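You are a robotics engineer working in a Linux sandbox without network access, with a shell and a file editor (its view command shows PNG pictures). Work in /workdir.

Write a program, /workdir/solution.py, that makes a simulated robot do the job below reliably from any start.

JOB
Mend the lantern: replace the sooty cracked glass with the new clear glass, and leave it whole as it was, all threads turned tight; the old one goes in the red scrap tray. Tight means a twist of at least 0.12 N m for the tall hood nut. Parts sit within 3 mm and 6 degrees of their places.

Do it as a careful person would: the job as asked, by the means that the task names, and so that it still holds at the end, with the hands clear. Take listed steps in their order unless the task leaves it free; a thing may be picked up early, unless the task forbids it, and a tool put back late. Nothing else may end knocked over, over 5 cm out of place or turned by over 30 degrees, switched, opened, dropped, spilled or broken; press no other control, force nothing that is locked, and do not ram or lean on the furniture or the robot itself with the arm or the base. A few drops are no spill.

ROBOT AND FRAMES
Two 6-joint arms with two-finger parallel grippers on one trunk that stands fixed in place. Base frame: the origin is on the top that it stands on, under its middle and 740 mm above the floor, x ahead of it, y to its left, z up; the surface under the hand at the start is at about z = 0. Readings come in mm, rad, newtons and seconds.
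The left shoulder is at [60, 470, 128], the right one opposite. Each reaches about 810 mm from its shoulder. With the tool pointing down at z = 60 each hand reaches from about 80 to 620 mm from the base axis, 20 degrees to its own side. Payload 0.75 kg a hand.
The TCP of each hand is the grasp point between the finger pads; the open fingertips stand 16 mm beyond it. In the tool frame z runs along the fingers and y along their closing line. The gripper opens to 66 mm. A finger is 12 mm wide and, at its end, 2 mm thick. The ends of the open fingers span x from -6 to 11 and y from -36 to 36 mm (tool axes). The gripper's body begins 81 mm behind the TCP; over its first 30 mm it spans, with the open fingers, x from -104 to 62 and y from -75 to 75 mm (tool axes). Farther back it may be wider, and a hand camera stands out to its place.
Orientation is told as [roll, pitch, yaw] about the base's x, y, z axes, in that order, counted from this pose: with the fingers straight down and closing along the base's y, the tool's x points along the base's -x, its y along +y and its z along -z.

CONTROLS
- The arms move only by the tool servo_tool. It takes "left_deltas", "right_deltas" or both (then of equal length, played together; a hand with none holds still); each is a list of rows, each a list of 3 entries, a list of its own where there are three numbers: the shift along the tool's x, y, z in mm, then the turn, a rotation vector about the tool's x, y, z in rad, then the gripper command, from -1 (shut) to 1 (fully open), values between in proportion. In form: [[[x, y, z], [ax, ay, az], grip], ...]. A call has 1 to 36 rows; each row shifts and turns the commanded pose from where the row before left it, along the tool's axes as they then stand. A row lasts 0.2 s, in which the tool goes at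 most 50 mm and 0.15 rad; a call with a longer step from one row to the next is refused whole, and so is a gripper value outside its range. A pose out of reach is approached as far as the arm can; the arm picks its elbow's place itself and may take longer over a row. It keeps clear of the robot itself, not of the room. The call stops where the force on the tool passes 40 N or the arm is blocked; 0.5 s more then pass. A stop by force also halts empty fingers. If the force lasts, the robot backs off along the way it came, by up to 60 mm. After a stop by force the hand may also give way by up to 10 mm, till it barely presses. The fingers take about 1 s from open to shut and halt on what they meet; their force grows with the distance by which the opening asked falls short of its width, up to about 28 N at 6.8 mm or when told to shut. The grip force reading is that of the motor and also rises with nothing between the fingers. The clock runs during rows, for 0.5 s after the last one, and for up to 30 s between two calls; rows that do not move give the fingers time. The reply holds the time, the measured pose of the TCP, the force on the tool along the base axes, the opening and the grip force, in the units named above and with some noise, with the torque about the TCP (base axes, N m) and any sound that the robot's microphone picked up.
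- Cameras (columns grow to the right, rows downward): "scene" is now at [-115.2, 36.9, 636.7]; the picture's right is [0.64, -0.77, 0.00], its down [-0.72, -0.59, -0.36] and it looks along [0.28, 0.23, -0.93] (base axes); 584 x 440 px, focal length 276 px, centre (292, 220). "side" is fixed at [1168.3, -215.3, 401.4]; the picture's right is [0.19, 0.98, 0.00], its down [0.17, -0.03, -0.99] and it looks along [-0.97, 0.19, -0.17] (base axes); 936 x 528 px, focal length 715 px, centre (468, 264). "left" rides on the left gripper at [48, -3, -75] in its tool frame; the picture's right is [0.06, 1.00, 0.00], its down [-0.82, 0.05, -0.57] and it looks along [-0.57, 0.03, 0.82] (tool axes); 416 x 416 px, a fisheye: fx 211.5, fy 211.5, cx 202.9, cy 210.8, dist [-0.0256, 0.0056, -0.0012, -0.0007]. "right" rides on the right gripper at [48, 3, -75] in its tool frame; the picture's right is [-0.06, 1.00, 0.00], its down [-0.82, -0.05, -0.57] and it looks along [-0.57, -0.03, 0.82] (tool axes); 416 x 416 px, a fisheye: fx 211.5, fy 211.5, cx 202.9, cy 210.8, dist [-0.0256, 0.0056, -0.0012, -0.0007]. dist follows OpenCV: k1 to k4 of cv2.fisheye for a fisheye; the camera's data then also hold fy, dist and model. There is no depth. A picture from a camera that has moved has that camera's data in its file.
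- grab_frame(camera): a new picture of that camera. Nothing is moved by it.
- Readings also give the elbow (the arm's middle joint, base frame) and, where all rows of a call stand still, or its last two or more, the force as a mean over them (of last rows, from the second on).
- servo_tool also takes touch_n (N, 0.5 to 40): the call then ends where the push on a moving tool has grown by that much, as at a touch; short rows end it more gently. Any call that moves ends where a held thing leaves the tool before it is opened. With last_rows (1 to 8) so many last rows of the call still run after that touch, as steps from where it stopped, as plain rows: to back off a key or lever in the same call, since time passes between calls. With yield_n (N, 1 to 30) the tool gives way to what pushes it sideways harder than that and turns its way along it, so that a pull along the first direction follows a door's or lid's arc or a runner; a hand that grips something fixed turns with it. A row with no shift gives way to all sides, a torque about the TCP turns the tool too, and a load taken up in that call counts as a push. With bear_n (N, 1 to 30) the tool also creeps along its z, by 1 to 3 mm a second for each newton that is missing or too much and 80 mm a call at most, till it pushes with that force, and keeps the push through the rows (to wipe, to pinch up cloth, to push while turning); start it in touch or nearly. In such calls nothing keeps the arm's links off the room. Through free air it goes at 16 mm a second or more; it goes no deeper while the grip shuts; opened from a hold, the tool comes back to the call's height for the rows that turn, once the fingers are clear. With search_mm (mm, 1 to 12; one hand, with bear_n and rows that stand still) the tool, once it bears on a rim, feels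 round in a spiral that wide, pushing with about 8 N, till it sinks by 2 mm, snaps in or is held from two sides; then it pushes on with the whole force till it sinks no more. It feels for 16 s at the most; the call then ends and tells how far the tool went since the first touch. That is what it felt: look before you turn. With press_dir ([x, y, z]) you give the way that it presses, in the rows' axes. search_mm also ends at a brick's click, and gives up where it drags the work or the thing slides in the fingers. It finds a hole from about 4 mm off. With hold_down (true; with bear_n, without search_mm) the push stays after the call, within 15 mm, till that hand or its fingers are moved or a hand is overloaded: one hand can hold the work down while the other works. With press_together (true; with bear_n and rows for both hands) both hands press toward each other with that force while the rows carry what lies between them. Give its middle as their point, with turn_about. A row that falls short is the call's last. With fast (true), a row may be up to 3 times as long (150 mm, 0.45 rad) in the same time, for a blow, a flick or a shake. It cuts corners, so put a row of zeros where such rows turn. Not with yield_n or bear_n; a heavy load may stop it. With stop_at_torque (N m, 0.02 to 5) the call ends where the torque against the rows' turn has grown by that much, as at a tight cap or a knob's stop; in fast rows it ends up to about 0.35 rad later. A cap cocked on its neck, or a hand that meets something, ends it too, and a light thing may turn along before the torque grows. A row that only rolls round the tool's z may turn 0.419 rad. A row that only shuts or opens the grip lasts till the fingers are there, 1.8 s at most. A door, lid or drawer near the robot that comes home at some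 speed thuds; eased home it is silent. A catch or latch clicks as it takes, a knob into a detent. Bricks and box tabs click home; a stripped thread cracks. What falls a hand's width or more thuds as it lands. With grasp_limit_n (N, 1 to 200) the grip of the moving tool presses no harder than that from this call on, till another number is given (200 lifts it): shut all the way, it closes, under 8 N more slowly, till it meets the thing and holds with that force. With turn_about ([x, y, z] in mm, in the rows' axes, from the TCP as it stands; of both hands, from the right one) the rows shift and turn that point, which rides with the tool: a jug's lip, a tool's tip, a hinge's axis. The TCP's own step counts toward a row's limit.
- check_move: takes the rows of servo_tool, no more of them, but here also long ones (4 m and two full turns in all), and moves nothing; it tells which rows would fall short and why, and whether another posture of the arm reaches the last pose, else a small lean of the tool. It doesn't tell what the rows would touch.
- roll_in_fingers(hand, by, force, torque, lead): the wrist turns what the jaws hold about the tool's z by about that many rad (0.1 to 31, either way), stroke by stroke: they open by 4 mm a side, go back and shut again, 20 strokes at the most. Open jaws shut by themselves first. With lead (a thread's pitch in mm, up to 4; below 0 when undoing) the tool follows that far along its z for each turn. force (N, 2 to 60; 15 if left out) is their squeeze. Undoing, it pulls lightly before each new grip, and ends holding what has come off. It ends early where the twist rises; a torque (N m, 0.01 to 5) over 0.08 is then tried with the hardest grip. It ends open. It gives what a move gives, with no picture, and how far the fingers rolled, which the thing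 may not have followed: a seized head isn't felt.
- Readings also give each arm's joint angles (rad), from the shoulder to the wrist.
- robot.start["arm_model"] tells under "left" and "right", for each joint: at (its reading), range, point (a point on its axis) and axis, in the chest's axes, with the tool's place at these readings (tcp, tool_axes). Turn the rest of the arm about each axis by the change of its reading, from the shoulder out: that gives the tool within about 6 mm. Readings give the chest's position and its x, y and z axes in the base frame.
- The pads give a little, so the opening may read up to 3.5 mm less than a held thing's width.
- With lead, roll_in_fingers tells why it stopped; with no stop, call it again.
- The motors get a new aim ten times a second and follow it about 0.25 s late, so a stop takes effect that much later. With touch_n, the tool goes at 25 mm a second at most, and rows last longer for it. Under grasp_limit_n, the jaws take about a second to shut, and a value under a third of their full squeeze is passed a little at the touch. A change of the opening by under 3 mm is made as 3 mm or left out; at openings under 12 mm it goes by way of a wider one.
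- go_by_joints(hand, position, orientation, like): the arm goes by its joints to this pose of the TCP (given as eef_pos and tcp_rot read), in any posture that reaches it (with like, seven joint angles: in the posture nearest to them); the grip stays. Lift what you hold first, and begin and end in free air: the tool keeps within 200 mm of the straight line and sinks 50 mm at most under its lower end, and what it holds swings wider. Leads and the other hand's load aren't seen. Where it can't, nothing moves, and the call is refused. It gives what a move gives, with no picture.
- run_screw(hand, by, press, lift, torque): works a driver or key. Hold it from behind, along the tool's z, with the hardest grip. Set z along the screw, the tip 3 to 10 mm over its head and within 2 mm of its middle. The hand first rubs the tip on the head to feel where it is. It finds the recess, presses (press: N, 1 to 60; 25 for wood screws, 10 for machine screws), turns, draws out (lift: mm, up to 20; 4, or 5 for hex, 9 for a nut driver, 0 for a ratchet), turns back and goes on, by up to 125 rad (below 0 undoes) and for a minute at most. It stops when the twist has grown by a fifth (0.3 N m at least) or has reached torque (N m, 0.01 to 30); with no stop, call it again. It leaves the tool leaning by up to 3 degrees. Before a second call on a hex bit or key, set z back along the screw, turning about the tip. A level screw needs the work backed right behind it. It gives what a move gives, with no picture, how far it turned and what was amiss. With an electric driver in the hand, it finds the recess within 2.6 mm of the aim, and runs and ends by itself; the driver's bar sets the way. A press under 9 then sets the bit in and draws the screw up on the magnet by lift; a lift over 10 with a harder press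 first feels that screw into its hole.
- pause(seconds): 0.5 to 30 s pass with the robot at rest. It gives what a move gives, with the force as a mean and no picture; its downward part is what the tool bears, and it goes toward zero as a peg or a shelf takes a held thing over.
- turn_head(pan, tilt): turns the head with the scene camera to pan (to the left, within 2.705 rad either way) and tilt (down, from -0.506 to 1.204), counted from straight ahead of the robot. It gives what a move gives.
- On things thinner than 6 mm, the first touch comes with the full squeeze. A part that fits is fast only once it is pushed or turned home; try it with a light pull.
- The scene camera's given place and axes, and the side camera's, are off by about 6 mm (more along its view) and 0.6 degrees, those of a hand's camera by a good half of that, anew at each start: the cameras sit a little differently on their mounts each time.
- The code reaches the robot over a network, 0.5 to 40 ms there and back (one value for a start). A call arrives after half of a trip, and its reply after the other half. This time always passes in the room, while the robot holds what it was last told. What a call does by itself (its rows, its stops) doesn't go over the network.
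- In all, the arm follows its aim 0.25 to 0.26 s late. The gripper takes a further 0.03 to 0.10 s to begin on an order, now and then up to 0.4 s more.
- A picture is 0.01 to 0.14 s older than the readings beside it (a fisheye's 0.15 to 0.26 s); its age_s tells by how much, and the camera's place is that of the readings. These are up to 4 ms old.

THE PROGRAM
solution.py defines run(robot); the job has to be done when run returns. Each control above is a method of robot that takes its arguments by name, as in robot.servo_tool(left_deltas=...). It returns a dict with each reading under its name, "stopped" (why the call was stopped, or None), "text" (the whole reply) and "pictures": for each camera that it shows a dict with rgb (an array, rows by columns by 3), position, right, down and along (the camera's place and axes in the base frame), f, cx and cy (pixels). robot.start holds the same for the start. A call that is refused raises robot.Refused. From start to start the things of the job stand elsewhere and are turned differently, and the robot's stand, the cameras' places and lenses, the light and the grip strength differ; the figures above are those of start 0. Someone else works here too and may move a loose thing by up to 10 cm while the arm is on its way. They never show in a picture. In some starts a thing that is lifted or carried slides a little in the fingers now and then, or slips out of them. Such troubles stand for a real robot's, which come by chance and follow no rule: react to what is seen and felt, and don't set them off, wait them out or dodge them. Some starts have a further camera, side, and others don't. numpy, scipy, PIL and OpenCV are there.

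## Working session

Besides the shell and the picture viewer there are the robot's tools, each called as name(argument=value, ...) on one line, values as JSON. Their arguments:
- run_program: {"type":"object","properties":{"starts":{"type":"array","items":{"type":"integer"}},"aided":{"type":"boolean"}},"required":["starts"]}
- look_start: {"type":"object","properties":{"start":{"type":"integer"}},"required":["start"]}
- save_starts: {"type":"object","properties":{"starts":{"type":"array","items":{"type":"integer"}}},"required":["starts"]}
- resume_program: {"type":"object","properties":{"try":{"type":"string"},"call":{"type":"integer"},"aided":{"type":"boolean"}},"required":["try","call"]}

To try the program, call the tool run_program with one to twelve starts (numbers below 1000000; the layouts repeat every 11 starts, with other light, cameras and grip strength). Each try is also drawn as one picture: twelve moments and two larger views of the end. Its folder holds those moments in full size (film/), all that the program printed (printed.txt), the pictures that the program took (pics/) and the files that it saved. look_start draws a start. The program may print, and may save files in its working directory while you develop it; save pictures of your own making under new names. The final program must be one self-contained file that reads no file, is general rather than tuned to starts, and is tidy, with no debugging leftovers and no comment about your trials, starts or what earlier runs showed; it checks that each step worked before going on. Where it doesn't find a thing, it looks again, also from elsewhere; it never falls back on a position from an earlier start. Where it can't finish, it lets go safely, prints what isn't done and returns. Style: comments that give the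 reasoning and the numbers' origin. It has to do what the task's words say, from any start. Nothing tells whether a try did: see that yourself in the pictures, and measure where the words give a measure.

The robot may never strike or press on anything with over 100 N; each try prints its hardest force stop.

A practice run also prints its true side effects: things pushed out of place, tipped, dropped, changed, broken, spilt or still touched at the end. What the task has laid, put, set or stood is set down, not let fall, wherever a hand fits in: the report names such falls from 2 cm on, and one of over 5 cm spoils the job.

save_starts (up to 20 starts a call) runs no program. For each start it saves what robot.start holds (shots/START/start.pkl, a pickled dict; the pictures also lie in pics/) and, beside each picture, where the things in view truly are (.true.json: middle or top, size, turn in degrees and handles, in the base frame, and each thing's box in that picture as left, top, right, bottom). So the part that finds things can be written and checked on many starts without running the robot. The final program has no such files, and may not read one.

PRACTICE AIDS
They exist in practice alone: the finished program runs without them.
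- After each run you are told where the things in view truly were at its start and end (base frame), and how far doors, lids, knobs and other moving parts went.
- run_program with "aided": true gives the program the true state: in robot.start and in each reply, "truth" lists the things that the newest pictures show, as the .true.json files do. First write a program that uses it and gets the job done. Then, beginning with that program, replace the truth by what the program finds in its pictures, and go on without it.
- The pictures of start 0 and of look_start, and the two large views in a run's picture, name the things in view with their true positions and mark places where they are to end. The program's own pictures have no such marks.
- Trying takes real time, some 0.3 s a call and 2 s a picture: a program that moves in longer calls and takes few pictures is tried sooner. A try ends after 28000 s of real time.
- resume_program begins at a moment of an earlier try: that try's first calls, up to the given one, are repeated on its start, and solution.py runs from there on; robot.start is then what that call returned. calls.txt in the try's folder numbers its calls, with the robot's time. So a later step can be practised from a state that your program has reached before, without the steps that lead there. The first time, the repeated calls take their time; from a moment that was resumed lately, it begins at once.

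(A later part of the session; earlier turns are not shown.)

```bash
cd /workdir; wc -l src/*.py; cat src/10_geometry.py src/20_vision.py
```

```text
  171 src/10_geometry.py
  335 src/20_vision.py
  128 src/30_parts.py
   12 src/35_fingers.py
  312 src/40_arm.py
  187 src/50_room.py
  730 src/60_job.py
 1875 total
import collections
import contextlib
import copy
import functools
import itertools

import cv2
import numpy as np
from scipy.ndimage import gaussian_filter1d
from scipy.optimize import least_squares
from scipy.spatial.transform import Rotation

# ----------------------------------------------------------------------------------------------
# Geometry.  Lengths are in mm, angles in rad; a pose is a 4 x 4 matrix.
# ----------------------------------------------------------------------------------------------

UP = np.array([0.0, 0.0, 1.0])
FINGERS_DOWN = np.diag([-1.0, 1.0, -1.0])       # the tool's axes at roll = pitch = yaw = 0


class Trouble(Exception):
    """A step that could not be done; the text says which."""


class Slip(Exception):
    """What the hand held has left its fingers."""


def rot_x(a):
    c, s = np.cos(a), np.sin(a)
    return np.array([[1.0, 0, 0], [0, c, -s], [0, s, c]])


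def rot_y(a):
    c, s = np.cos(a), np.sin(a)
    return np.array([[c, 0, s], [0, 1.0, 0], [-s, 0, c]])


def rot_z(a):
    c, s = np.cos(a), np.sin(a)
    return np.array([[c, -s, 0], [s, c, 0], [0, 0, 1.0]])


def rot_exp(vector):
    return cv2.Rodrigues(np.array(vector, float))[0]


def rot_log(R):
    return Rotation.from_matrix(R).as_rotvec()


def pose(p=(0, 0, 0), R=np.eye(3)):
    T = np.eye(4)
    T[:3, :3], T[:3, 3] = R, p
    return T


def inv(T):
    return pose(-T[:3, :3].T @ T[:3, 3], T[:3, :3].T)


def apply(T, points):
    return np.asarray(points, float) @ T[:3, :3].T + T[:3, 3]


def nudge(v):
    """The pose made of a shift v[:3] and a rotation vector v[3:]."""
    return pose(v[:3], rot_exp(v[3:6]))


def twist(T):
    """The inverse of nudge."""
    return np.r_[T[:3, 3], rot_log(T[:3, :3])]


def moved(T, shift):
    """T shifted along the base axes."""
    return pose(T[:3, 3] + shift, T[:3, :3])


def upright(xy, z=0.0, yaw=0.0):
    return pose([xy[0], xy[1], z], rot_z(yaw))


def pointing_down(p, yaw, lean=0.0):
    """A tool pose; lean swings the fingertips forward, the way that the hand camera looks."""
    return pose(p, rot_z(yaw) @ rot_y(-lean) @ FINGERS_DOWN)


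def yaw_of(T):
    return np.arctan2(T[1, 0], T[0, 0])


def tilt_of(T):
    return np.arccos(min(abs(T[2, 2]), 1.0))


def stands(T):
    """Whether a thing is the right way up, if perhaps leaning."""
    return T[2, 2] > 0.85


def bearing(v):
    return np.arctan2(v[1], v[0])


def heading(a):
    return np.array([np.cos(a), np.sin(a)])


def wrap(a, period=2 * np.pi):
    return (a + period / 2) % period - period / 2


def norm(v):
    return np.linalg.norm(v, axis=-1)


def ramp(x, none, full):
    """0 at none, 1 at full."""
    return np.clip((x - none) / (full - none), 0, 1)


def straight(A, B, step=25.0, turn=0.1):
    """Poses from A (left out) to B on a straight line."""
    shift, spin = B[:3, 3] - A[:3, 3], rot_log(A[:3, :3].T @ B[:3, :3])
    n = int(max(1, np.ceil(norm(shift) / step), np.ceil(norm(spin) / turn)))
    return [pose(A[:3, 3] + shift * i / n, A[:3, :3] @ rot_exp(spin * i / n)) for i in range(1, n + 1)]


class Linkage:
    """One arm's six joints.  The lengths are those between the points of robot.start["arm_model"]."""
    UPPER = np.array([60.0, 0.0, 300.0])
    FOREARM, HAND = 300.0, 199.8
    # The joints' ranges less room for their reading errors; the elbow also stays bent a little,
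    # since a stretched arm cannot correct its reach.
    LOW = np.array([-2.9, -1.7, 0.42, -1.2, 0.35, -2.92])
    HIGH = np.array([2.9, 1.17, 2.9, 1.2, 2.15, 2.92])

    def __init__(self, side):
        self.sign = 1 if side == "right" else -1        # the left arm counts its rolls the other way
        self.shoulder = np.array([60.0, -470.0 * self.sign, 128.0])

    def chain(self, q):
        """Elbow, wrist and tool pose at the joint angles q."""
        s = self.sign
        upper = rot_z(s * q[0]) @ rot_y(q[1])
        fore = upper @ rot_y(q[2])
        tool = fore @ rot_z(s * q[3]) @ rot_y(q[4]) @ rot_z(s * q[5])
        elbow = self.shoulder + upper @ self.UPPER
        wrist = elbow + fore[:, 2] * self.FOREARM
        return elbow, wrist, pose(wrist + tool[:, 2] * self.HAND, tool)

    def forward(self, q):
        return self.chain(q)[2]

    def inverse(self, T):
        """The joint angles with the elbow up; beyond its reach the arm is stretched toward T."""
        w = T[:3, 3] - self.HAND * T[:3, 2] - self.shoulder
        a, b, crank = norm(self.UPPER), self.FOREARM, np.arctan2(self.UPPER[0], self.UPPER[2])
        bend = np.arccos(np.clip((w @ w - a * a - b * b) / (2 * a * b), -1, 1))
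        lift = np.arctan2(norm(w[:2]), w[2]) - np.arctan2(b * np.sin(bend), a + b * np.cos(bend))
        M = (rot_z(bearing(w)) @ rot_y(lift + bend)).T @ T[:3, :3]
        s = self.sign
        return np.array([s * bearing(w), lift - crank, bend + crank, s * np.arctan2(M[1, 2], M[0, 2]),
                         np.arccos(np.clip(M[2, 2], -1, 1)), s * np.arctan2(M[2, 1], -M[2, 0])])

    def allows(self, q):
        return bool(np.all(q > self.LOW) and np.all(q < self.HIGH))


# ----------------------------------------------------------------------------------------------
# Pictures, and the fitting of known shapes to their edges.
# ----------------------------------------------------------------------------------------------

class Picture:
    """A camera's picture with its lens model; self.pose is the camera's pose in the base frame."""

    def __init__(self, data):
        self.rgb = np.asarray(data["rgb"], np.float32)
        u, _, v = np.linalg.svd(np.column_stack([data["right"], data["down"], data["along"]]))
        self.pose = pose(data["position"], u @ v)
        self.f, self.dist = data["f"], data.get("dist")
        self.centre = np.array([data["cx"], data["cy"]]) - 0.5      # pixel middles at whole numbers
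        rows, cols = self.rgb.shape[:2]
        self.clear = np.zeros((rows, cols), np.float32)             # 1 where the room is in view
        self.clear[3:-3, 3:-3] = 1
        if self.dist is not None:                                   # the fisheye's image circle
            self.clear[norm(np.dstack(np.meshgrid(np.arange(cols), np.arange(rows))) - self.centre) > 210] = 0

    def project(self, P):
        """Pixels of points given in the camera's frame."""
        if self.dist is None:
            return P[..., :2] / np.maximum(P[..., 2:], 1e-3) * self.f + self.centre
        r = np.maximum(norm(P[..., :2]), 1e-9)
        angle = np.arctan2(r, P[..., 2])
        a2, k = np.minimum(angle * angle, 1.7), self.dist
        angle = angle * (1 + a2 * (k[0] + a2 * (k[1] + a2 * (k[2] + a2 * k[3]))))
        return P[..., :2] * (self.f * angle / r)[..., None] + self.centre

    def pixels(self, P):
        """Pixels of points given in the base frame."""
        return self.project(apply(inv(self.pose), P))

    def sample(self, uv, image=None, how=cv2.INTER_LINEAR):
        image = self.rgb if image is None else image
        flat = np.clip(uv, -50, 2000).astype(np.float32).reshape(-1, 2)
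        spare = -len(flat) % 512                                    # remap wants a 2-D map of modest size
        grid = np.vstack([flat, np.zeros((spare, 2), np.float32)]).reshape(-1, 512, 2)
        out = cv2.remap(image, grid, None, how).reshape((-1,) + image.shape[2:])
        return out[:len(flat)].reshape(uv.shape[:-1] + image.shape[2:])

    def sees(self, uv):
        return self.sample(uv, self.clear) > 0.99

    def cover(self, P, margin=3):
        """Leave out the polygon P (camera frame) from all that is looked at."""
        outline = np.round(np.clip(self.project(P), -2000, 2000)).astype(np.int32)
        cv2.fillPoly(self.clear, [outline], 0)
        cv2.polylines(self.clear, [outline], True, 0, 2 * margin)

    def cover_shape(self, shape, T):
        """Leave out all that a shape hides when it is at T (camera frame)."""
        for x, r, low, high in shape.solids:
            rims = apply(T, [(*(r * heading(a) + [x, 0]), z) for z in (low, high) for a in np.arange(0, 6.28, 0.13)])
            self.cover(rims[cv2.convexHull(self.project(rims).astype(np.float32), returnPoints=False)[:, 0]], 2)

    def tints(self):
        """Per pixel the logs of red over green, of blue over green, and of green, less the table's.

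        The pale green table fills most of any view, so this takes out colour cast and exposure.
        """
        red, green, blue = np.log(cv2.GaussianBlur(self.rgb, (0, 0), 0.7) + 8).transpose(2, 0, 1)
        tints = np.dstack([red - green, blue - green, green])
        pale = (red < green - 0.02) & (red > green - 0.3) & (blue < green - 0.03) & (green > 4.2) & (self.clear > 0)
        return tints - np.median(tints[pale], axis=0) if pale.any() else tints

    def hues(self):
        """The same picture without its light and shade, which leaves just the edges between colours."""
        picture = copy.copy(self)
        picture.rgb = self.rgb - self.rgb[..., 1:2]
        vars(picture).pop("slopes", None)
        return picture

    def slopes(self):
        """The colours' change per pixel to the right and downward, and how much darker a pixel is than its neighbours."""
        soft = cv2.GaussianBlur(self.rgb, (0, 0), 0.9)
        du, dv = (cv2.Sobel(soft, cv2.CV_32F, *d, scale=1 / 8) for d in ((1, 0), (0, 1)))
        return du, dv, 2 * cv2.Laplacian(soft.mean(2), cv2.CV_32F)

    def share(self, colour, P):
        """How well points (base frame) match a colour, from 0 to 1, and whether they are in view."""
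        uv = self.pixels(P)
        return colour(*np.moveaxis(self.sample(uv, self.tints), -1, 0)), self.sees(uv)

    def edges(self, P, tangent, dark, reach):
        """Search across a curve (camera frame) for the nearest clear edge, or dark line, within reach pixels.

        Gives the edge's pixels, the normals, and the step in colour per pixel (0 for none found).
        """
        uv = self.project(P)
        along = self.project(P + 0.1 * tangent) - uv
        along /= np.maximum(norm(along), 1e-9)[:, None]
        normal = along[:, ::-1] * [1, -1]
        s = np.arange(-reach - 3, reach + 3.01, 0.5)
        across = uv[:, None] + s[:, None] * normal[:, None]
        profile = sum(self.sample(across + k * along[:, None], how=cv2.INTER_CUBIC) for k in (-0.8, 0, 0.8)) / 3
        g = 2 * norm(gaussian_filter1d(profile, 1.2, axis=1, order=1))
        g[dark] = np.maximum(12 * gaussian_filter1d(profile[dark].mean(2), 1.6, axis=1, order=2, truncate=6), 0)
        inner = g[:, 1:-1]
        peak = (inner >= g[:, :-2]) & (inner > g[:, 2:]) & (np.abs(s[1:-1]) <= reach)
        score = peak * np.sqrt(inner) * np.exp(-0.5 * (s[1:-1] / (0.7 * reach)) ** 2)
        i, row = score.argmax(1) + 1, np.arange(len(P))
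        before, top, after = g[row, i - 1], g[row, i], g[row, i + 1]
        found = (score.max(1) > 0) & (top > 4)                      # the grain stays under 4 levels a pixel
        offset = found * (s[i] + 0.25 * (before - after) / np.minimum(before - 2 * top + after, -1e-6))
        return uv + offset[:, None] * normal, normal, found * top


Curve = collections.namedtuple("Curve", "points tangents dark centred")


class Shape:
    """The edges of a thing in its own frame, and the cylinders along its z that can hide them."""

    def __init__(self, *parts):
        self.curves, self.inner, self.walls, self.solids, self.boxes = [], [], [], [], []
        for part in parts:
            self.curves += part.curves
            self.walls += part.walls
            self.solids += part.solids

    def ring(self, r, z, x=0.0, arc=(0, 2 * np.pi), dark=False, bore=0.0):
        """An edge, or a thin dark line.  With a bore it lies inside a tube, and shows through its open top."""
        n = int(np.clip(r * 3, 14, 150) * (arc[1] - arc[0]) / (2 * np.pi)) + 1
        a = arc[0] + (np.arange(n) + 0.5) * (arc[1] - arc[0]) / n
        curve = Curve(np.column_stack([x + r * np.cos(a), r * np.sin(a), np.full(n, float(z))]),
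                      np.column_stack([-np.sin(a), np.cos(a), 0 * a]), np.full(n, dark), x == 0)
        if bore:
            self.inner.append((curve, bore))
        else:
            self.curves.append(curve)
        return self

    def edge(self, a, b, n):
        along = np.subtract(b, a) / norm(np.subtract(b, a))
        self.curves.append(Curve(np.linspace(a, b, n), np.tile(along, (n, 1)), np.zeros(n, bool), False))
        return self

    def box(self, length, width, height, flare=0.0):
        """A plain box under the origin, narrower by flare at its foot.  Only its outline against the table counts."""
        self.boxes.append((np.array([length, width]) / 2, height, flare))
        return self

    def solid(self, r, low, high, x=0.0):
        self.solids.append((x, r, low, high))
        return self

    def post(self, r, low, high, x=0.0):
        """A solid whose side shows an outline, which depends on where it is seen from."""
        self.walls.append((x, r, low, high))
        return self.solid(r, low, high, x)

    def at(self, x, z):
        """A copy that stands elsewhere in the plane y = 0."""
        other = Shape()
        other.curves = [c._replace(points=c.points + [x, 0, z], centred=c.centred and x == 0) for c in self.curves]
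        other.walls, other.solids = ([(u + x, r, low + z, high + z) for u, r, low, high in cylinders]
                                     for cylinders in (self.walls, self.solids))
        return other

    def rings(self):
        """Just the rings round the axis, which look alike however it is turned."""
        part = Shape()
        part.curves, part.solids = [c for c in self.curves if c.centred], self.solids
        return part

    def hides(self, P, eye):
        sight = eye - P
        rise = np.where(np.abs(sight[:, 2]) < 1e-9, 1e-9, sight[:, 2])
        hidden = np.zeros(len(P), bool)
        for x, r, low, high in self.solids:                     # each taken 0.15 small, so as not to hide its own rim
            a, b = (low + 0.15 - P[:, 2]) / rise, (high - 0.15 - P[:, 2]) / rise
            first, last = np.maximum(np.minimum(a, b), 0), np.minimum(np.maximum(a, b), 1)
            off = P[:, :2] - [x, 0]
            t = np.clip(-(off * sight[:, :2]).sum(1) / np.maximum(norm(sight[:, :2]) ** 2, 1e-9), first, last)
            hidden |= (last > first) & (norm(off + t[:, None] * sight[:, :2]) < r - 0.15)
        return hidden

    def in_sight(self, T):
        """What a camera sees of the edges with the shape at T in its frame, as one Curve with flags for each point."""
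        eye, outline = inv(T)[:3, 3], Shape(self)
        for x, r, low, high in self.walls:
            to_eye = eye[:2] - [x, 0]
            if norm(to_eye) > max(1.3 * r, 0.15 * abs(eye[2] - high)):      # seen end on, a side has no outline
                for side in (-1, 1):
                    px, py = [x, 0] + r * heading(bearing(to_eye) + side * np.arccos(r / norm(to_eye)))
                    outline.edge((px, py, low + 1), (px, py, high - 1), int((high - low) / 4) + 2)
        for (half, height, flare), axis, side in itertools.product(self.boxes, (0, 1), (-1, 1)):
            foot = (side * eye[axis] - half[axis]) * height > flare * eye[2]        # that wall's outside is in view
            ends = np.full((2, 3), -height * foot)
            ends[:, axis] = side * (half[axis] - flare * foot)
            ends[:, 1 - axis] = (half[1 - axis] - 14) * np.array([-1, 1])           # short of its rounded corners
            outline.edge(*ends, 40)
        keep = [~self.hides(np.concatenate([c.points for c in outline.curves]), eye)]
        for curve, bore in self.inner:
            P = curve.points
            at_top = P[:, :2] + (eye[:2] - P[:, :2]) * P[:, 2:] / np.minimum(P[:, 2:] - eye[2], -1e-9)
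            outline.curves.append(curve)
            keep.append((eye[2] > 0) & (norm(at_top) < bore - 1.5))
        columns = zip(*[c._replace(centred=np.full(len(c.points), c.centred)) for c in outline.curves])
        return Curve(*[np.concatenate(column)[np.concatenate(keep)] for column in columns])


def disc(radius, step):
    g = np.arange(-np.ceil(radius / step), np.ceil(radius / step) + 1) * step
    points = np.dstack(np.meshgrid(g, g)).reshape(-1, 2)
    return points[norm(points) <= radius + step / 2]


def offsets(sideways=0.0, step=1.0, heights=(0.0,), turns=(0.0,), tilts=0.0):
    """Poses to try round a guess: a disc of shifts, at each of some heights, turns and tilts."""
    spins = [rot_exp([*tilt, 0]) @ rot_z(turn) for tilt in disc(tilts, 0.03) for turn in turns]
    shifts = np.array([(x, y, z) for x, y in disc(sideways, step) for z in heights])
    trials = np.tile(np.eye(4), (len(spins), len(shifts), 1, 1))
    trials[..., :3, :3], trials[..., :3, 3] = np.array(spins)[:, None], shifts
    return trials.reshape(-1, 4, 4)


def search(picture, shape, guess, trials, count=3):
    """Of the poses guess @ trial (camera frame), the few distinct ones whose outline meets most edges."""
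    curve = shape.in_sight(guess)
    if len(curve.points) < 6 or not len(trials):
        return [guess]
    P, tangent, dark, _ = (column[::max(1, len(column) // 70)] for column in curve)
    poses = guess @ trials

    def pixels(points):
        return picture.project(points @ poses[:, :3, :3].transpose(0, 2, 1) + poses[:, None, :3, 3])

    uv = pixels(P)
    along = pixels(P + 0.1 * tangent) - uv
    along /= np.maximum(norm(along), 1e-9)[..., None]
    du, dv, hollow = (picture.sample(uv, image) for image in picture.slopes)
    across = norm(du * along[..., 1:] - dv * along[..., :1]) - norm(du * along[..., :1] + dv * along[..., 1:])
    across = np.where(dark, hollow, across)
    seen = picture.sees(uv)
    # Capped, so that a whole faint outline beats a few glaring edges.
    score = (seen * across / (np.abs(across) + 4)).sum(1) / np.maximum(seen.sum(1), 0.6 * uv.shape[1])
    best = []
    while len(best) < count and score.max() > -2:
        best.append(poses[score.argmax()])
        score[norm(uv - uv[score.argmax()]).mean(1) < 3] = -2
    return best


class Fit:
    """A shape's pose in the camera's frame, found by pulling its outline onto the picture's edges.

    spread tells how far the first guess may be off: shift along and turn about the shape's own axes.  Afterwards
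      support   is the share of the visible outline that lies on an edge, and contrast the same with faint edges
                counting less; keyed is the support of just those edges that tell how the shape is turned;
      seen      is the number of points in the picture, and shown their share of all that face the camera;
      info      is the inverse covariance that the picture alone gives to the pose.
    """
    EDGE_NOISE = 0.25       # px, scatter of single edge points about a true outline

    def __init__(self, picture, shape, guess, spread, reaches=(5, 3, 2, 1.5)):
        self.pose, prior = guess, np.diag(1 / np.square(spread))
        self.info = np.zeros((6, 6))
        for reach in reaches:
            curve = shape.in_sight(self.pose)
            keep = picture.sees(picture.project(apply(self.pose, curve.points))) if len(curve.points) else curve.dark
            P, tangent, dark, centred = (column[keep] for column in curve)
            self.seen, self.shown = len(P), len(P) / max(len(keep), 1)
            if self.seen < 6:
                self.support = self.contrast = self.keyed = 0.0
                return
            uv, normal, step = picture.edges(apply(self.pose, P), tangent @ self.pose[:3, :3].T, dark, reach)

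            def misses(T):
                return ((picture.project(apply(T, P)) - uv) * normal).sum(1)

            noise = max(self.EDGE_NOISE, reach / 6)
            for scale in noise * np.array([4, 2, 1.4, 1, 1]):       # from lenient to strict with outliers
                miss = misses(self.pose)
                J = np.column_stack([(misses(self.pose @ nudge(d)) - miss) / 1e-4 for d in np.eye(6) * 1e-4])
                weight = np.minimum(step / 16, 1) ** 2 / (1 + (miss / scale) ** 2) / noise ** 2
                self.info = J.T @ (J * weight[:, None])
                pull = J.T @ (weight * miss) + prior @ twist(inv(guess) @ self.pose)
                self.pose = self.pose @ nudge(-np.linalg.solve(self.info + prior, pull))
        met = (step > 0) & (np.abs(misses(self.pose)) < 0.6)
        self.support, self.contrast = met.mean(), np.mean(met * np.minimum(step / 30, 1))
        self.keyed = met[~centred].sum() / max((~centred).sum(), 12)

    @property
    def merit(self):
        """For choosing among fits: a handful of points lie on edges by chance."""
        return self.support * min(self.seen / 30, 1)


def locate(picture, shape, guess, spread, trials, reaches=(4, 2.5, 1.5)):
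    """The best fit from several offsets (base axes) to a guess (base frame); its place is its pose in the base frame."""
    picture = picture.hues if shape.boxes else picture
    axes = pose(R=guess[:3, :3])
    starts = search(picture, shape, inv(picture.pose) @ guess, inv(axes) @ trials @ axes)
    fit = best_of(Fit(picture, shape, T, spread, reaches) for T in starts)
    fit.place = picture.pose @ fit.pose
    return fit


def best_of(fits):
    return max(fits, key=lambda fit: fit.merit)


class Pattern:
    """Points of an upright thing that show a colour, and points round it that do not."""

    def __init__(self, colour, inside, outside):
        self.colour, self.points = colour, np.vstack([inside, outside])
        self.weights = np.r_[np.full(len(inside), 1 / len(inside)), np.full(len(outside), -1 / len(outside))]

    def find(self, pictures, middle, half, step, turns=(0.0,), heights=(0.0,)):
        """Its best place within half of middle (x, y, z): the score, up to 1, and the pose."""
        rim, n = int(norm(self.points[:, :2]).max() / step) + 2, 2 * int(half / step) + 1
        g = (np.arange(n + 2 * rim) - rim - n // 2) * step
        xy = np.dstack(np.meshgrid(middle[0] + g, middle[1] + g, indexing="ij"))
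        places = xy[rim:-rim, rim:-rim]
        allowed = norm(places - middle[:2]) <= half
        best = (-1.0, pose(middle))
        for z in middle[2] + np.array(heights):
            plans = {}
            for level in np.unique(self.points[:, 2]):
                views = [p.share(self.colour, np.dstack([xy, np.full(xy.shape[:2], z + level)])) for p in pictures]
                plans[level] = sum(seen * (match - 0.5) for match, seen in views) / np.maximum(
                    sum(seen for _, seen in views), 1)
            for turn in turns:
                cells = np.round((self.points @ rot_z(turn).T)[:, :2] / step).astype(int) + rim
                score = allowed * sum(w * plans[level][i:i + n, j:j + n]
                                      for (i, j), level, w in zip(cells, self.points[:, 2], self.weights))
                if score.max() > best[0]:
                    best = score.max(), upright(places.reshape(-1, 2)[score.argmax()], z, turn)
        return best
```

```bash
cd /workdir; cat src/30_parts.py src/35_fingers.py
```

```text
# ----------------------------------------------------------------------------------------------
# The things of the job.  Each has its origin in the middle of its top.  The sizes were measured
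# on pictures of the calibrated hand camera, the colours as Picture.tints gives them.
# ----------------------------------------------------------------------------------------------

def table_green(red, blue, light):
    return ramp(np.hypot(red, blue), 0.09, 0.05) * ramp(light, -1.0, -0.7)


def enamel_green(red, blue, light):
    return ramp(red, -0.15, -0.35)


def brass_yellow(red, blue, light):
    return ramp(blue, -0.25, -0.45) * ramp(red, 0.05, 0.15) * ramp(red + blue, 0.15, 0.0)


def tray_red(red, blue, light):
    return ramp(red, 0.35, 0.5) * ramp(red + blue, 0.3, 0.5) * ramp(light, -1.4, -1.0)


def board_orange(red, blue, light):
    return ramp(red, 0.12, 0.2) * ramp(red, 0.6, 0.5) * ramp(blue, 0.03, -0.05) * ramp(light, -0.9, -0.6)


def paper_white(red, blue, light):
    return ramp(np.minimum(red, blue), 0.02, 0.06) * ramp(red, 0.3, 0.2) * ramp(light, -0.6, -0.3)


def circles(radii, z, n=24):
    return np.array([(*(r * heading(2 * np.pi * i / n)), z) for r in radii for i in range(n)])


def frames(length, width, insets, z):
    """Points along a rectangle's sides, at each inset from them."""
    return np.array([(*(np.array(p) * s * [length / 2 - d, width / 2 - d]), z) for d in insets for s in (-1, 1)
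                     for t in np.linspace(-0.8, 0.8, 6) for p in ((t, 1), (1, t))])


class Kind:
    """What is known beforehand about one kind of thing."""

    def __init__(self, height, radius, shape=None, pattern=None, period=0.0, seat=None, grip=None):
        self.height, self.radius, self.shape, self.pattern = height, radius, shape, pattern
        self.period = period        # the turn after which it looks the same; 0 for a round thing
        self.seat = seat            # the height of its top over the table when it is on the lantern
        if grip:
            # Its width between the pads, the opening to come down with, the TCP's height over its top, and
            # the squeeze in N.
            self.width, self.opening, self.grip_z, self.squeeze = grip

    def span(self, T):
        """The heights of its lowest and of its highest point at the pose T."""
        slant = np.sqrt(max(1 - T[2, 2] ** 2, 0))
        z = [apply(T, (x, 0, end))[2] + s * r * slant for x, r, *ends in self.shape.solids for end in ends for s in (-1, 1)]
        return min(z), max(z)


STUD_X, STUD_R, HOLE_R = 52.0, 2.9, 3.3


def tank_shape():
    """The deck, the mantle, and the two rods, each with a shoulder for the collar and a threaded stud above it."""
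    shape = Shape().ring(58.0, -83.5).solid(58.0, -86.0, -83.5).solid(12.0, -83.5, -24.0)
    for x in (-STUD_X, STUD_X):
        shape.post(2.6, -80.0, -16.0, x).ring(5.8, -13.3, x).solid(5.8, -16.0, -13.3, x)
        shape.post(STUD_R, -13.0, -0.8, x).ring(STUD_R, -0.8, x)
    return shape


def glass_shape():
    """A tube's rim."""
    return Shape().ring(29.0, 0.0).ring(26.0, 0.0).solid(29.0, -70.0, 0.0)


def clear_glass_shape():
    """The clear glass's rim is faint.  Inside, its foot and the dark seams of its two rim bands tell how it leans."""
    shape = glass_shape().ring(26.0, -70.0, bore=26.0)
    return shape.ring(29.0, -12.0, dark=True, bore=26.0).ring(29.0, -58.0, dark=True, bore=26.0)


def collar_shape():
    """A tube on a disc with two ears."""
    shape = Shape().ring(15.8, 0.0).ring(19.0, 0.0).solid(19.0, -16.0, 0.0).solid(37.0, -19.0, -16.0)
    for s in (-1, 1):
        shape.ring(37.0, -16.3, arc=s * np.pi / 2 + np.array([-1.28, 1.28])).ring(HOLE_R, -16.0, s * STUD_X)
        shape.edge((s * 61.0, -5.0, -16.3), (s * 61.0, 5.0, -16.3), 6)
        for y in (-9.0, 9.0):
            shape.edge((s * 38.0, y, -16.3), (s * 57.0, y, -16.3), 12)
        for x in (38.0, 45.0, 52.0):
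            shape.solid(9.0, -19.0, -16.0, s * x)
    return shape


def hood_shape():
    """A flat brim with two holes, and a dome."""
    shape = Shape().ring(64.0, -26.6).solid(64.0, -29.0, -26.6).solid(25.0, -26.6, -7.0).solid(16.0, -7.0, -2.0)
    return shape.ring(HOLE_R, -26.6, -STUD_X).ring(HOLE_R, -26.6, STUD_X)


def nut_shape():
    """A knurled head with a bore, on a thinner shank."""
    head = Shape().ring(11.0, 0.0).ring(2.7, 0.0).post(11.0, -12.0, 0.0).ring(11.0, -12.0)
    return head.post(6.5, -30.0, -12.0).ring(6.5, -30.0).ring(2.7, -30.0)


def leaflet_points(across, heights):
    """Points of the leaflet's sheet, which leans back by 31 degrees; across is a list of y."""
    return np.array([(0.6 * z, y, z) for z in heights for y in across])


TANK = Kind(149.0, 66.0, tank_shape(), period=np.pi)
GLASS = Kind(70.0, 29.0, glass_shape(), seat=136.0, grip=(58.0, 66.0, -8.0, 10))
COLLAR = Kind(19.0, 62.0, collar_shape(), period=np.pi, seat=155.0, grip=(37.6, 52.0, 2.5, 12))
HOOD = Kind(29.0, 64.0, hood_shape(), Pattern(enamel_green, circles((44, 52, 60), -26.6), circles((68, 75), -26.6)),
            np.pi, seat=168.0, grip=(49.7, 66.0, -6.0, 15))
NUT = Kind(30.0, 11.0, nut_shape(), Pattern(brass_yellow, circles((5, 8.5), 0.0, 12), circles((18,), 0.0, 12)),
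           seat=172.0, grip=(21.0, 32.0, 3.0, 10))
TRAY = Kind(25.0, 85.0, Shape().box(130.0, 110.0, 25.0, 6.0),
            Pattern(tray_red, frames(130, 110, (6, 16, 35), 0.0), frames(130, 110, (-8, -16), 0.0)), np.pi)
BOARD = Kind(8.0, 78.0, Shape().box(110.0, 110.0, 8.0),
             Pattern(board_orange, frames(110, 110, (4, 12, 30), 0.0), frames(110, 110, (-5, -12), 0.0)), np.pi / 2)
LEAFLET = Pattern(paper_white, leaflet_points(np.linspace(-200, 200, 9), (15, 75, 135, 195, 255)),
                  np.vstack([leaflet_points((-230, 230), (15, 75, 135, 195, 255)),
                             leaflet_points(np.linspace(-200, 200, 5), (-15, 290))]))


def finger_edges(width):
    shape = Shape()
    for s in (-1, 1):
        for a, b, n in FINGER_EDGES:
            shape.edge(*[(x, s * (y + width / 2), z) for x, y, z in (a, b)], n)
    return shape

FINGER_EDGES = (((6.32, 0.0, 15.46), (1.16, 0.0, 15.3), 6), ((8.99, 3.2, 12.34), (16.43, 19.63, -24.95), 24),
                ((-2.34, 0.24, 12.18), (-21.8, 5.69, -40.51), 30))
FINGER_OUTLINE = np.array([(-1.2, 0, 15.4), (8.4, 0, 15.6), (8.4, 1.9, 15.4), (18, 23, -33), (22, 60, -33), (22, 110, -70),
                           (-20, 60, -75), (-26, 4, -75), (-26, 6.8, -52)])
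```

```bash
cd /workdir; cat src/40_arm.py
```

```text
# ----------------------------------------------------------------------------------------------
# The arms.
# ----------------------------------------------------------------------------------------------

def camera_mount(side):
    """The hand camera's nominal pose in the tool frame, from the robot's data."""
    s = 1 if side == "right" else -1
    u, _, v = np.linalg.svd([[-0.06 * s, -0.8167, -0.574], [0.9982, -0.049 * s, -0.0346 * s], [0, -0.575, 0.818]])
    return pose([48.0, 2.8 * s, -74.3], u @ v)


class Calibration:
    """What the pictures have taught about an arm: where its tool and camera truly are.

    The joints' readings are off by amounts that stay the same through a start, shoulder and elbow
    sag with the reach, and the camera sits off its mount.  These 14 numbers are fitted, along with
    the place of one upright thing (the mark), to sightings of it and of the hand's own fingers.
    """
    SPREAD = np.r_[0.025, 0.015, 0.025, 0.05, 0.025, 0.05,      # joint offsets: together the stated 2 to 6 degrees
                   3.0, 3.0, 7.0, 0.005, 0.005, 0.005,          # camera: the stated 3 mm and 0.3 degrees
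                   0.005, 0.01,                                 # sag at full reach
                   8.0, 8.0, 0.2, 0.1]                          # the mark: x, y as surveyed, its known height, its turn
    # What the readings cannot repeat: an encoder step is 0.0015 rad, and the gears have play.
    SLACK = np.diag(np.square([0.35, 0.35, 0.35, 0.003, 0.003, 0.003]))
    FINGER_SLACK = np.diag(np.square([0.15, 0.15, 0.15, 0.002, 0.002, 0.002]))

    def __init__(self, links, side):
        self.links, self.nominal = links, camera_mount(side)
        self.values, self.surveyed = np.zeros(18), np.eye(4)
        self.sightings, self.fingers = [], None

    def error(self, q, v=None):
        """True joint angles less the readings."""
        v = self.values if v is None else v
        upper, fore = np.sin(q[1] + 0.2), np.sin(q[1] + q[2])
        return v[:6] + np.r_[0, v[12] * (upper + fore) / 2, v[13] * fore, 0, 0, 0]

    def mount(self, v=None):
        return self.nominal @ nudge((self.values if v is None else v)[6:12])

    def mark(self, v=None):
        v = self.values if v is None else v
        return self.surveyed @ pose(v[14:17], rot_z(v[17]))

    def true_pose(self, q, v=None):
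        return self.links.forward(q + self.error(q, v))

    def readings_for(self, T):
        q = self.links.inverse(T)
        return q - self.error(q - self.error(q))

    def begin(self, mark):
        """Start afresh on a mark that stands at about this pose."""
        self.surveyed, self.sightings = mark, []
        self.values[14:] = 0

    @staticmethod
    def weights(fit, slack):
        return np.linalg.cholesky(np.linalg.inv(np.linalg.inv(fit.info + 1e-6 * np.eye(6)) + slack)).T

    def saw_mark(self, q, fit):
        """Take in a sighting.  Gives the worst of all sightings' misses, in units of their expected scatter."""
        self.sightings.append((q, inv(fit.pose), self.weights(fit, self.SLACK)))
        return self.solve()

    def saw_fingers(self, fit):
        self.fingers = fit
        self.solve()

    def solve(self):
        fingers = [(inv(fit.pose), self.weights(fit, self.FINGER_SLACK)) for fit in [self.fingers] if fit]

        def misses(v):
            mount, mark = self.mount(v), self.mark(v)
            return np.concatenate(
                [v / self.SPREAD] + [W @ twist(seen @ inv(mount)) for seen, W in fingers]
                + [W @ twist(seen @ inv(self.true_pose(q, v) @ mount) @ mark) for q, seen, W in self.sightings])

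        self.values = least_squares(misses, self.values, x_scale=self.SPREAD, loss="soft_l1", f_scale=2.0, max_nfev=20).x
        return np.abs(misses(self.values)[len(self.values):]).max()


class Arm:
    """An arm that is moved by true poses: calibration and the joints' friction are allowed for."""
    # Half the band in which a joint's friction lets its command move without it, from small steps to and fro.
    PLAY = np.radians([0.1, 0.42, 0.3, 0.16, 0.2, 0.1])

    def __init__(self, robot, side):
        self.robot, self.side = robot, side
        self.links = Linkage(side)
        self.cal, self.calibrated = Calibration(self.links, side), False
        self.load, self.grasp = None, None          # the thing that it holds, and that thing's pose in the tool frame
        self.take(robot.start)
        self.grip = float(np.clip(self.width / 33.0 - 1, -1, 1))
        self.forget_command()

    # -- state

    def take(self, reply):
        s = self.side
        axes = Rotation.from_euler("xyz", reply[s + "_tcp_rot"]).as_matrix() @ FINGERS_DOWN
        self.q = self.links.inverse(pose(reply[s + "_eef_pos"], axes))
        self.width = reply[s + "_gripper_width"]
        self.force = np.array(reply.get(s + "_mean force", reply[s + "_wrist_force"]))
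        self.twisting = -np.array(reply[s + "_ft_torque"]) @ axes[:, 2]     # N m against a roll about the tool's z
        self.reply = reply
        if self.load and self.width < self.load.kind.width - 6:
            self.forget_command()
            raise Slip

    def forget_command(self):
        """After a stop the robot takes the measured pose for the commanded one."""
        self.command, self.lean = self.q.copy(), np.zeros(6)

    @property
    def tool(self):
        return self.cal.true_pose(self.q)

    def azimuth(self, p):
        return bearing(p[:2] - self.links.shoulder[:2])

    def distance(self, p):
        return norm(p[:2] - self.links.shoulder[:2])

    def reaches(self, T):
        return self.links.allows(self.cal.readings_for(T))

    # -- moving

    def rows(self, commands, step=45.0, turn=0.14):
        """The rows that lead through these joint angles; the robot takes 50 mm and 0.15 rad a row."""
        rows, last = [], self.links.forward(self.command)
        for q in commands:
            for T in straight(last, self.links.forward(q), step, turn):
                change = twist(inv(last) @ T)
                rows.append([change[:3].tolist(), change[3:].tolist(), self.grip])
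                last = T
        return rows

    def run_rows(self, rows, **options):
        """Gives why the rows did not run to their end, or None."""
        for i in range(0, len(rows), 36):
            self.take(self.robot.servo_tool(**{self.side + "_deltas": rows[i:i + 36]}, **options))
            if self.reply["stopped"] or "out of reach" in self.reply["text"]:
                why = self.reply["stopped"] or "out of reach"
                self.forget_command()
                if self.load:
                    self.pause(1.0)     # if it has slipped out, the fingers show that by shutting
                return why
        return None

    def send(self, commands, **options):
        """Run through a list of commanded joint angles.  Gives why it stopped, or None."""
        before, lag = self.q, self.command - self.q
        stopped = self.run_rows(self.rows(commands), **options)
        if not stopped:
            self.command = commands[-1]
            crept = np.clip(self.lean + (self.command - self.q - lag) / self.PLAY, -1, 1)
            self.lean = np.where(np.abs(self.q - before) > np.radians(0.1), np.sign(self.q - before), crept)
        return stopped

    def follow(self, joints, rest=1, **options):
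        """Go through the given readings, with each joint's command led by its friction's band."""
        commands, last, lean = [], self.q, self.lean
        bias = self.command - self.q - self.lean * self.PLAY
        for q in joints:
            turning = np.abs(q - last) > np.radians(0.04)
            lean = np.where(turning, np.sign(q - last), lean)
            last = np.where(turning, q, last)
            commands.append(q + bias + lean * self.PLAY)
        return self.send(commands + commands[-1:] * rest, **options)

    def go(self, T, step=10.0, **options):
        """A straight move to the true pose T."""
        return self.follow([self.cal.readings_for(P) for P in straight(self.tool, T, step)], **options)

    def miss(self, T, point):
        """How far a point of the tool is from where the pose T has it, and the turn that is missing (base axes)."""
        now = self.tool
        return apply(T, point) - apply(now, point), rot_log(T[:3, :3] @ now[:3, :3].T)

    def creep(self, shift, turn, point):
        """A small shift of a point of the tool, and a turn about the vertical, with the wrist's bends left alone.

        Those two joints stick and then jump by half a degree, which is 2 mm at the fingertips.
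        """
        now = self.tool
        joints = [0, 1, 2, 5] if turn else [0, 1, 2]
        effects = []
        for j in joints:
            T = self.cal.true_pose(self.q + 1e-4 * np.eye(6)[j])
            effects.append(np.r_[apply(T, point) - apply(now, point), rot_log(T[:3, :3] @ now[:3, :3].T)[2]] / 1e-4)
        q = self.q.copy()
        q[joints] += 0.8 * np.linalg.solve(np.array(effects).T[:len(joints)], np.r_[shift, turn][:len(joints)])
        return self.follow([q], rest=0)

    def settle(self, T, point=(0, 0, 0), within=0.4, arm=0.0, heights=1.2):
        """Small steps till a point of the tool is where the pose T has it.  Gives the miss sideways.

        arm is how far from that point something else has to be in place, so that the turn about the vertical
        counts too.  The joints stick and slip, so each step is partly chance, and the demand eases as steps are spent.
        """
        for attempt in range(20):
            shift, turn = self.miss(T, point)
            slack = within * (1 + attempt / 8)
            high, turned = abs(shift[2]) > heights * (1 + attempt / 8), abs(turn[2]) * arm > 0.8 * slack
            if attempt < 4 and norm(turn[:2]) > 0.015:
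                stopped = self.follow([self.q + 0.85 * (self.cal.readings_for(T) - self.q)], rest=0)
            elif high or turned or norm(shift[:2]) > slack:
                stopped = self.creep(shift * [1, 1, high], turn[2] * turned, point)
            else:
                break
            if stopped:
                break
        return norm(self.miss(T, point)[0][:2])

    def lower(self, T, point, entry=0.0, within=0.4, arm=0.0, beyond=7.0):
        """Let what is held down toward the pose T till it bears on something.

        It is steered over its place till it is entry above T, where it meets what guides it; the hand starts
        6 mm or more above that.  Gives the height over T at which it ended.
        """
        pushes, lags, steered = [], [], False
        trace = []  #D
        for _ in range(60):
            shift = self.miss(T, point)[0]
            height = -shift[2]
            if height < -beyond:
                break
            if not steered and height < entry + 3.5:
                self.settle(moved(T, height * UP), point, within, arm, heights=3.0)
                steered = True
                note('  steered', self.miss(T, point)[0], np.degrees(self.miss(T, point)[1]))  #D
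                continue
            if steered and entry and height > entry - 2:
                stopped = self.creep([*shift[:2], -1.8], 0.0, point)
            else:
                above = self.tool if steered else moved(T, height * UP)
                stopped = self.follow([self.cal.readings_for(moved(above, -1.8 * UP))], rest=0)
            trace.append([*self.miss(T, point)[0], self.force[2]])  #D
            if stopped:
                break
            # While it sinks, the force reads the joints' friction alone.  Once it bears, the force grows by 2 N a mm.
            # Where there should be nothing to bear on, it takes more than friction's changes to be believed.
            if height + self.miss(T, point)[0][2] > 0.9:
                pushes.append(self.force[2])
                lags.append(self.command - self.q)
            elif self.force[2] > max(pushes[-6:], default=10.0) + (4.0 if steered else 10.0):
                if lags:
                    self.send([self.q + np.median(lags[-5:], axis=0)])      # take the push off before the fingers open
                break
        note('  trace', ' | '.join('%.1f %.1f %.1f %.0f' % tuple(t) for t in trace))  #D
        return -self.miss(T, point)[0][2]

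    def roll(self, angle, rate=0.4, **options):
        """Turn the wrist alone, about the tool's z, by rate a row at the most."""
        n = int(np.ceil(abs(angle) / rate))
        stopped = self.run_rows([[[0, 0, 0], [0, 0, angle / n], self.grip]] * n, **options) if n else None
        if n and not stopped:
            self.command = self.command + np.r_[np.zeros(5), self.links.sign * angle]
            self.lean = np.r_[self.lean[:5], np.sign(self.links.sign * angle)]
        return stopped

    def open_to(self, width):
        self.grip = float(np.clip(width / 33.0 - 1, -1, 1))
        self.send([self.command])

    def shut(self, squeeze):
        self.grip = -1.0
        self.send([self.command], grasp_limit_n=squeeze)

    def pause(self, seconds=0.5):
        self.take(self.robot.pause(seconds=seconds))

    def steady_twist(self, n=6):
        """The twist on the wrist as a mean: single readings scatter by 0.025 N m."""
        readings = [self.twisting]
        while len(readings) < n:
            self.pause()
            readings.append(self.twisting)
        return np.mean(readings)

    # -- looking

    def look(self, at_fingers=False):
        """A picture of the hand camera, with its calibrated pose and with the fingers left out."""
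        self.pause()        # a picture is up to 0.26 s old, and the arm is as late again
        picture = Picture(self.robot.grab_frame(camera=self.side)["pictures"][self.side])
        if at_fingers:
            self.measure_fingers(picture)
        picture.pose = self.tool @ self.cal.mount()
        for s in (-1, 1):
            corners = (FINGER_OUTLINE + [0, self.width / 2, 0]) * [1, s, 1]
            outline = np.vstack([np.linspace(a, b, 6) for a, b in zip(corners, np.roll(corners, -1, 0))])
            picture.cover(apply(inv(self.cal.mount()), outline))
        picture.clear[345:] = 0                                     # the gripper's body
        return picture

    def measure_fingers(self, picture):
        """The empty fingers' edges tell where the camera sits on the hand.

        Their ribs make faint edges 3 mm inside the true ones, so the fit with the most contrast of all
        pictures is kept; the fingers stand out best against the pale table.
        """
        shape = finger_edges(self.width)
        starts = search(picture, shape, inv(self.cal.nominal), offsets(9.0, 1.0, np.arange(-18.0, 19.0, 2.0)), 8)
        fit = max((Fit(picture, shape, T, [4, 4, 4, 0.005, 0.005, 0.005], (4, 2.5, 1.5)) for T in starts),
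                  key=lambda f: f.contrast)
        note('  fingers', fit.support, fit.contrast, twist(inv(self.cal.nominal) @ inv(fit.pose))[:3])  #D
        if fit.support > 0.88 and fit.contrast > (self.cal.fingers.contrast if self.cal.fingers else 0.7):
            self.cal.saw_fingers(fit)
```

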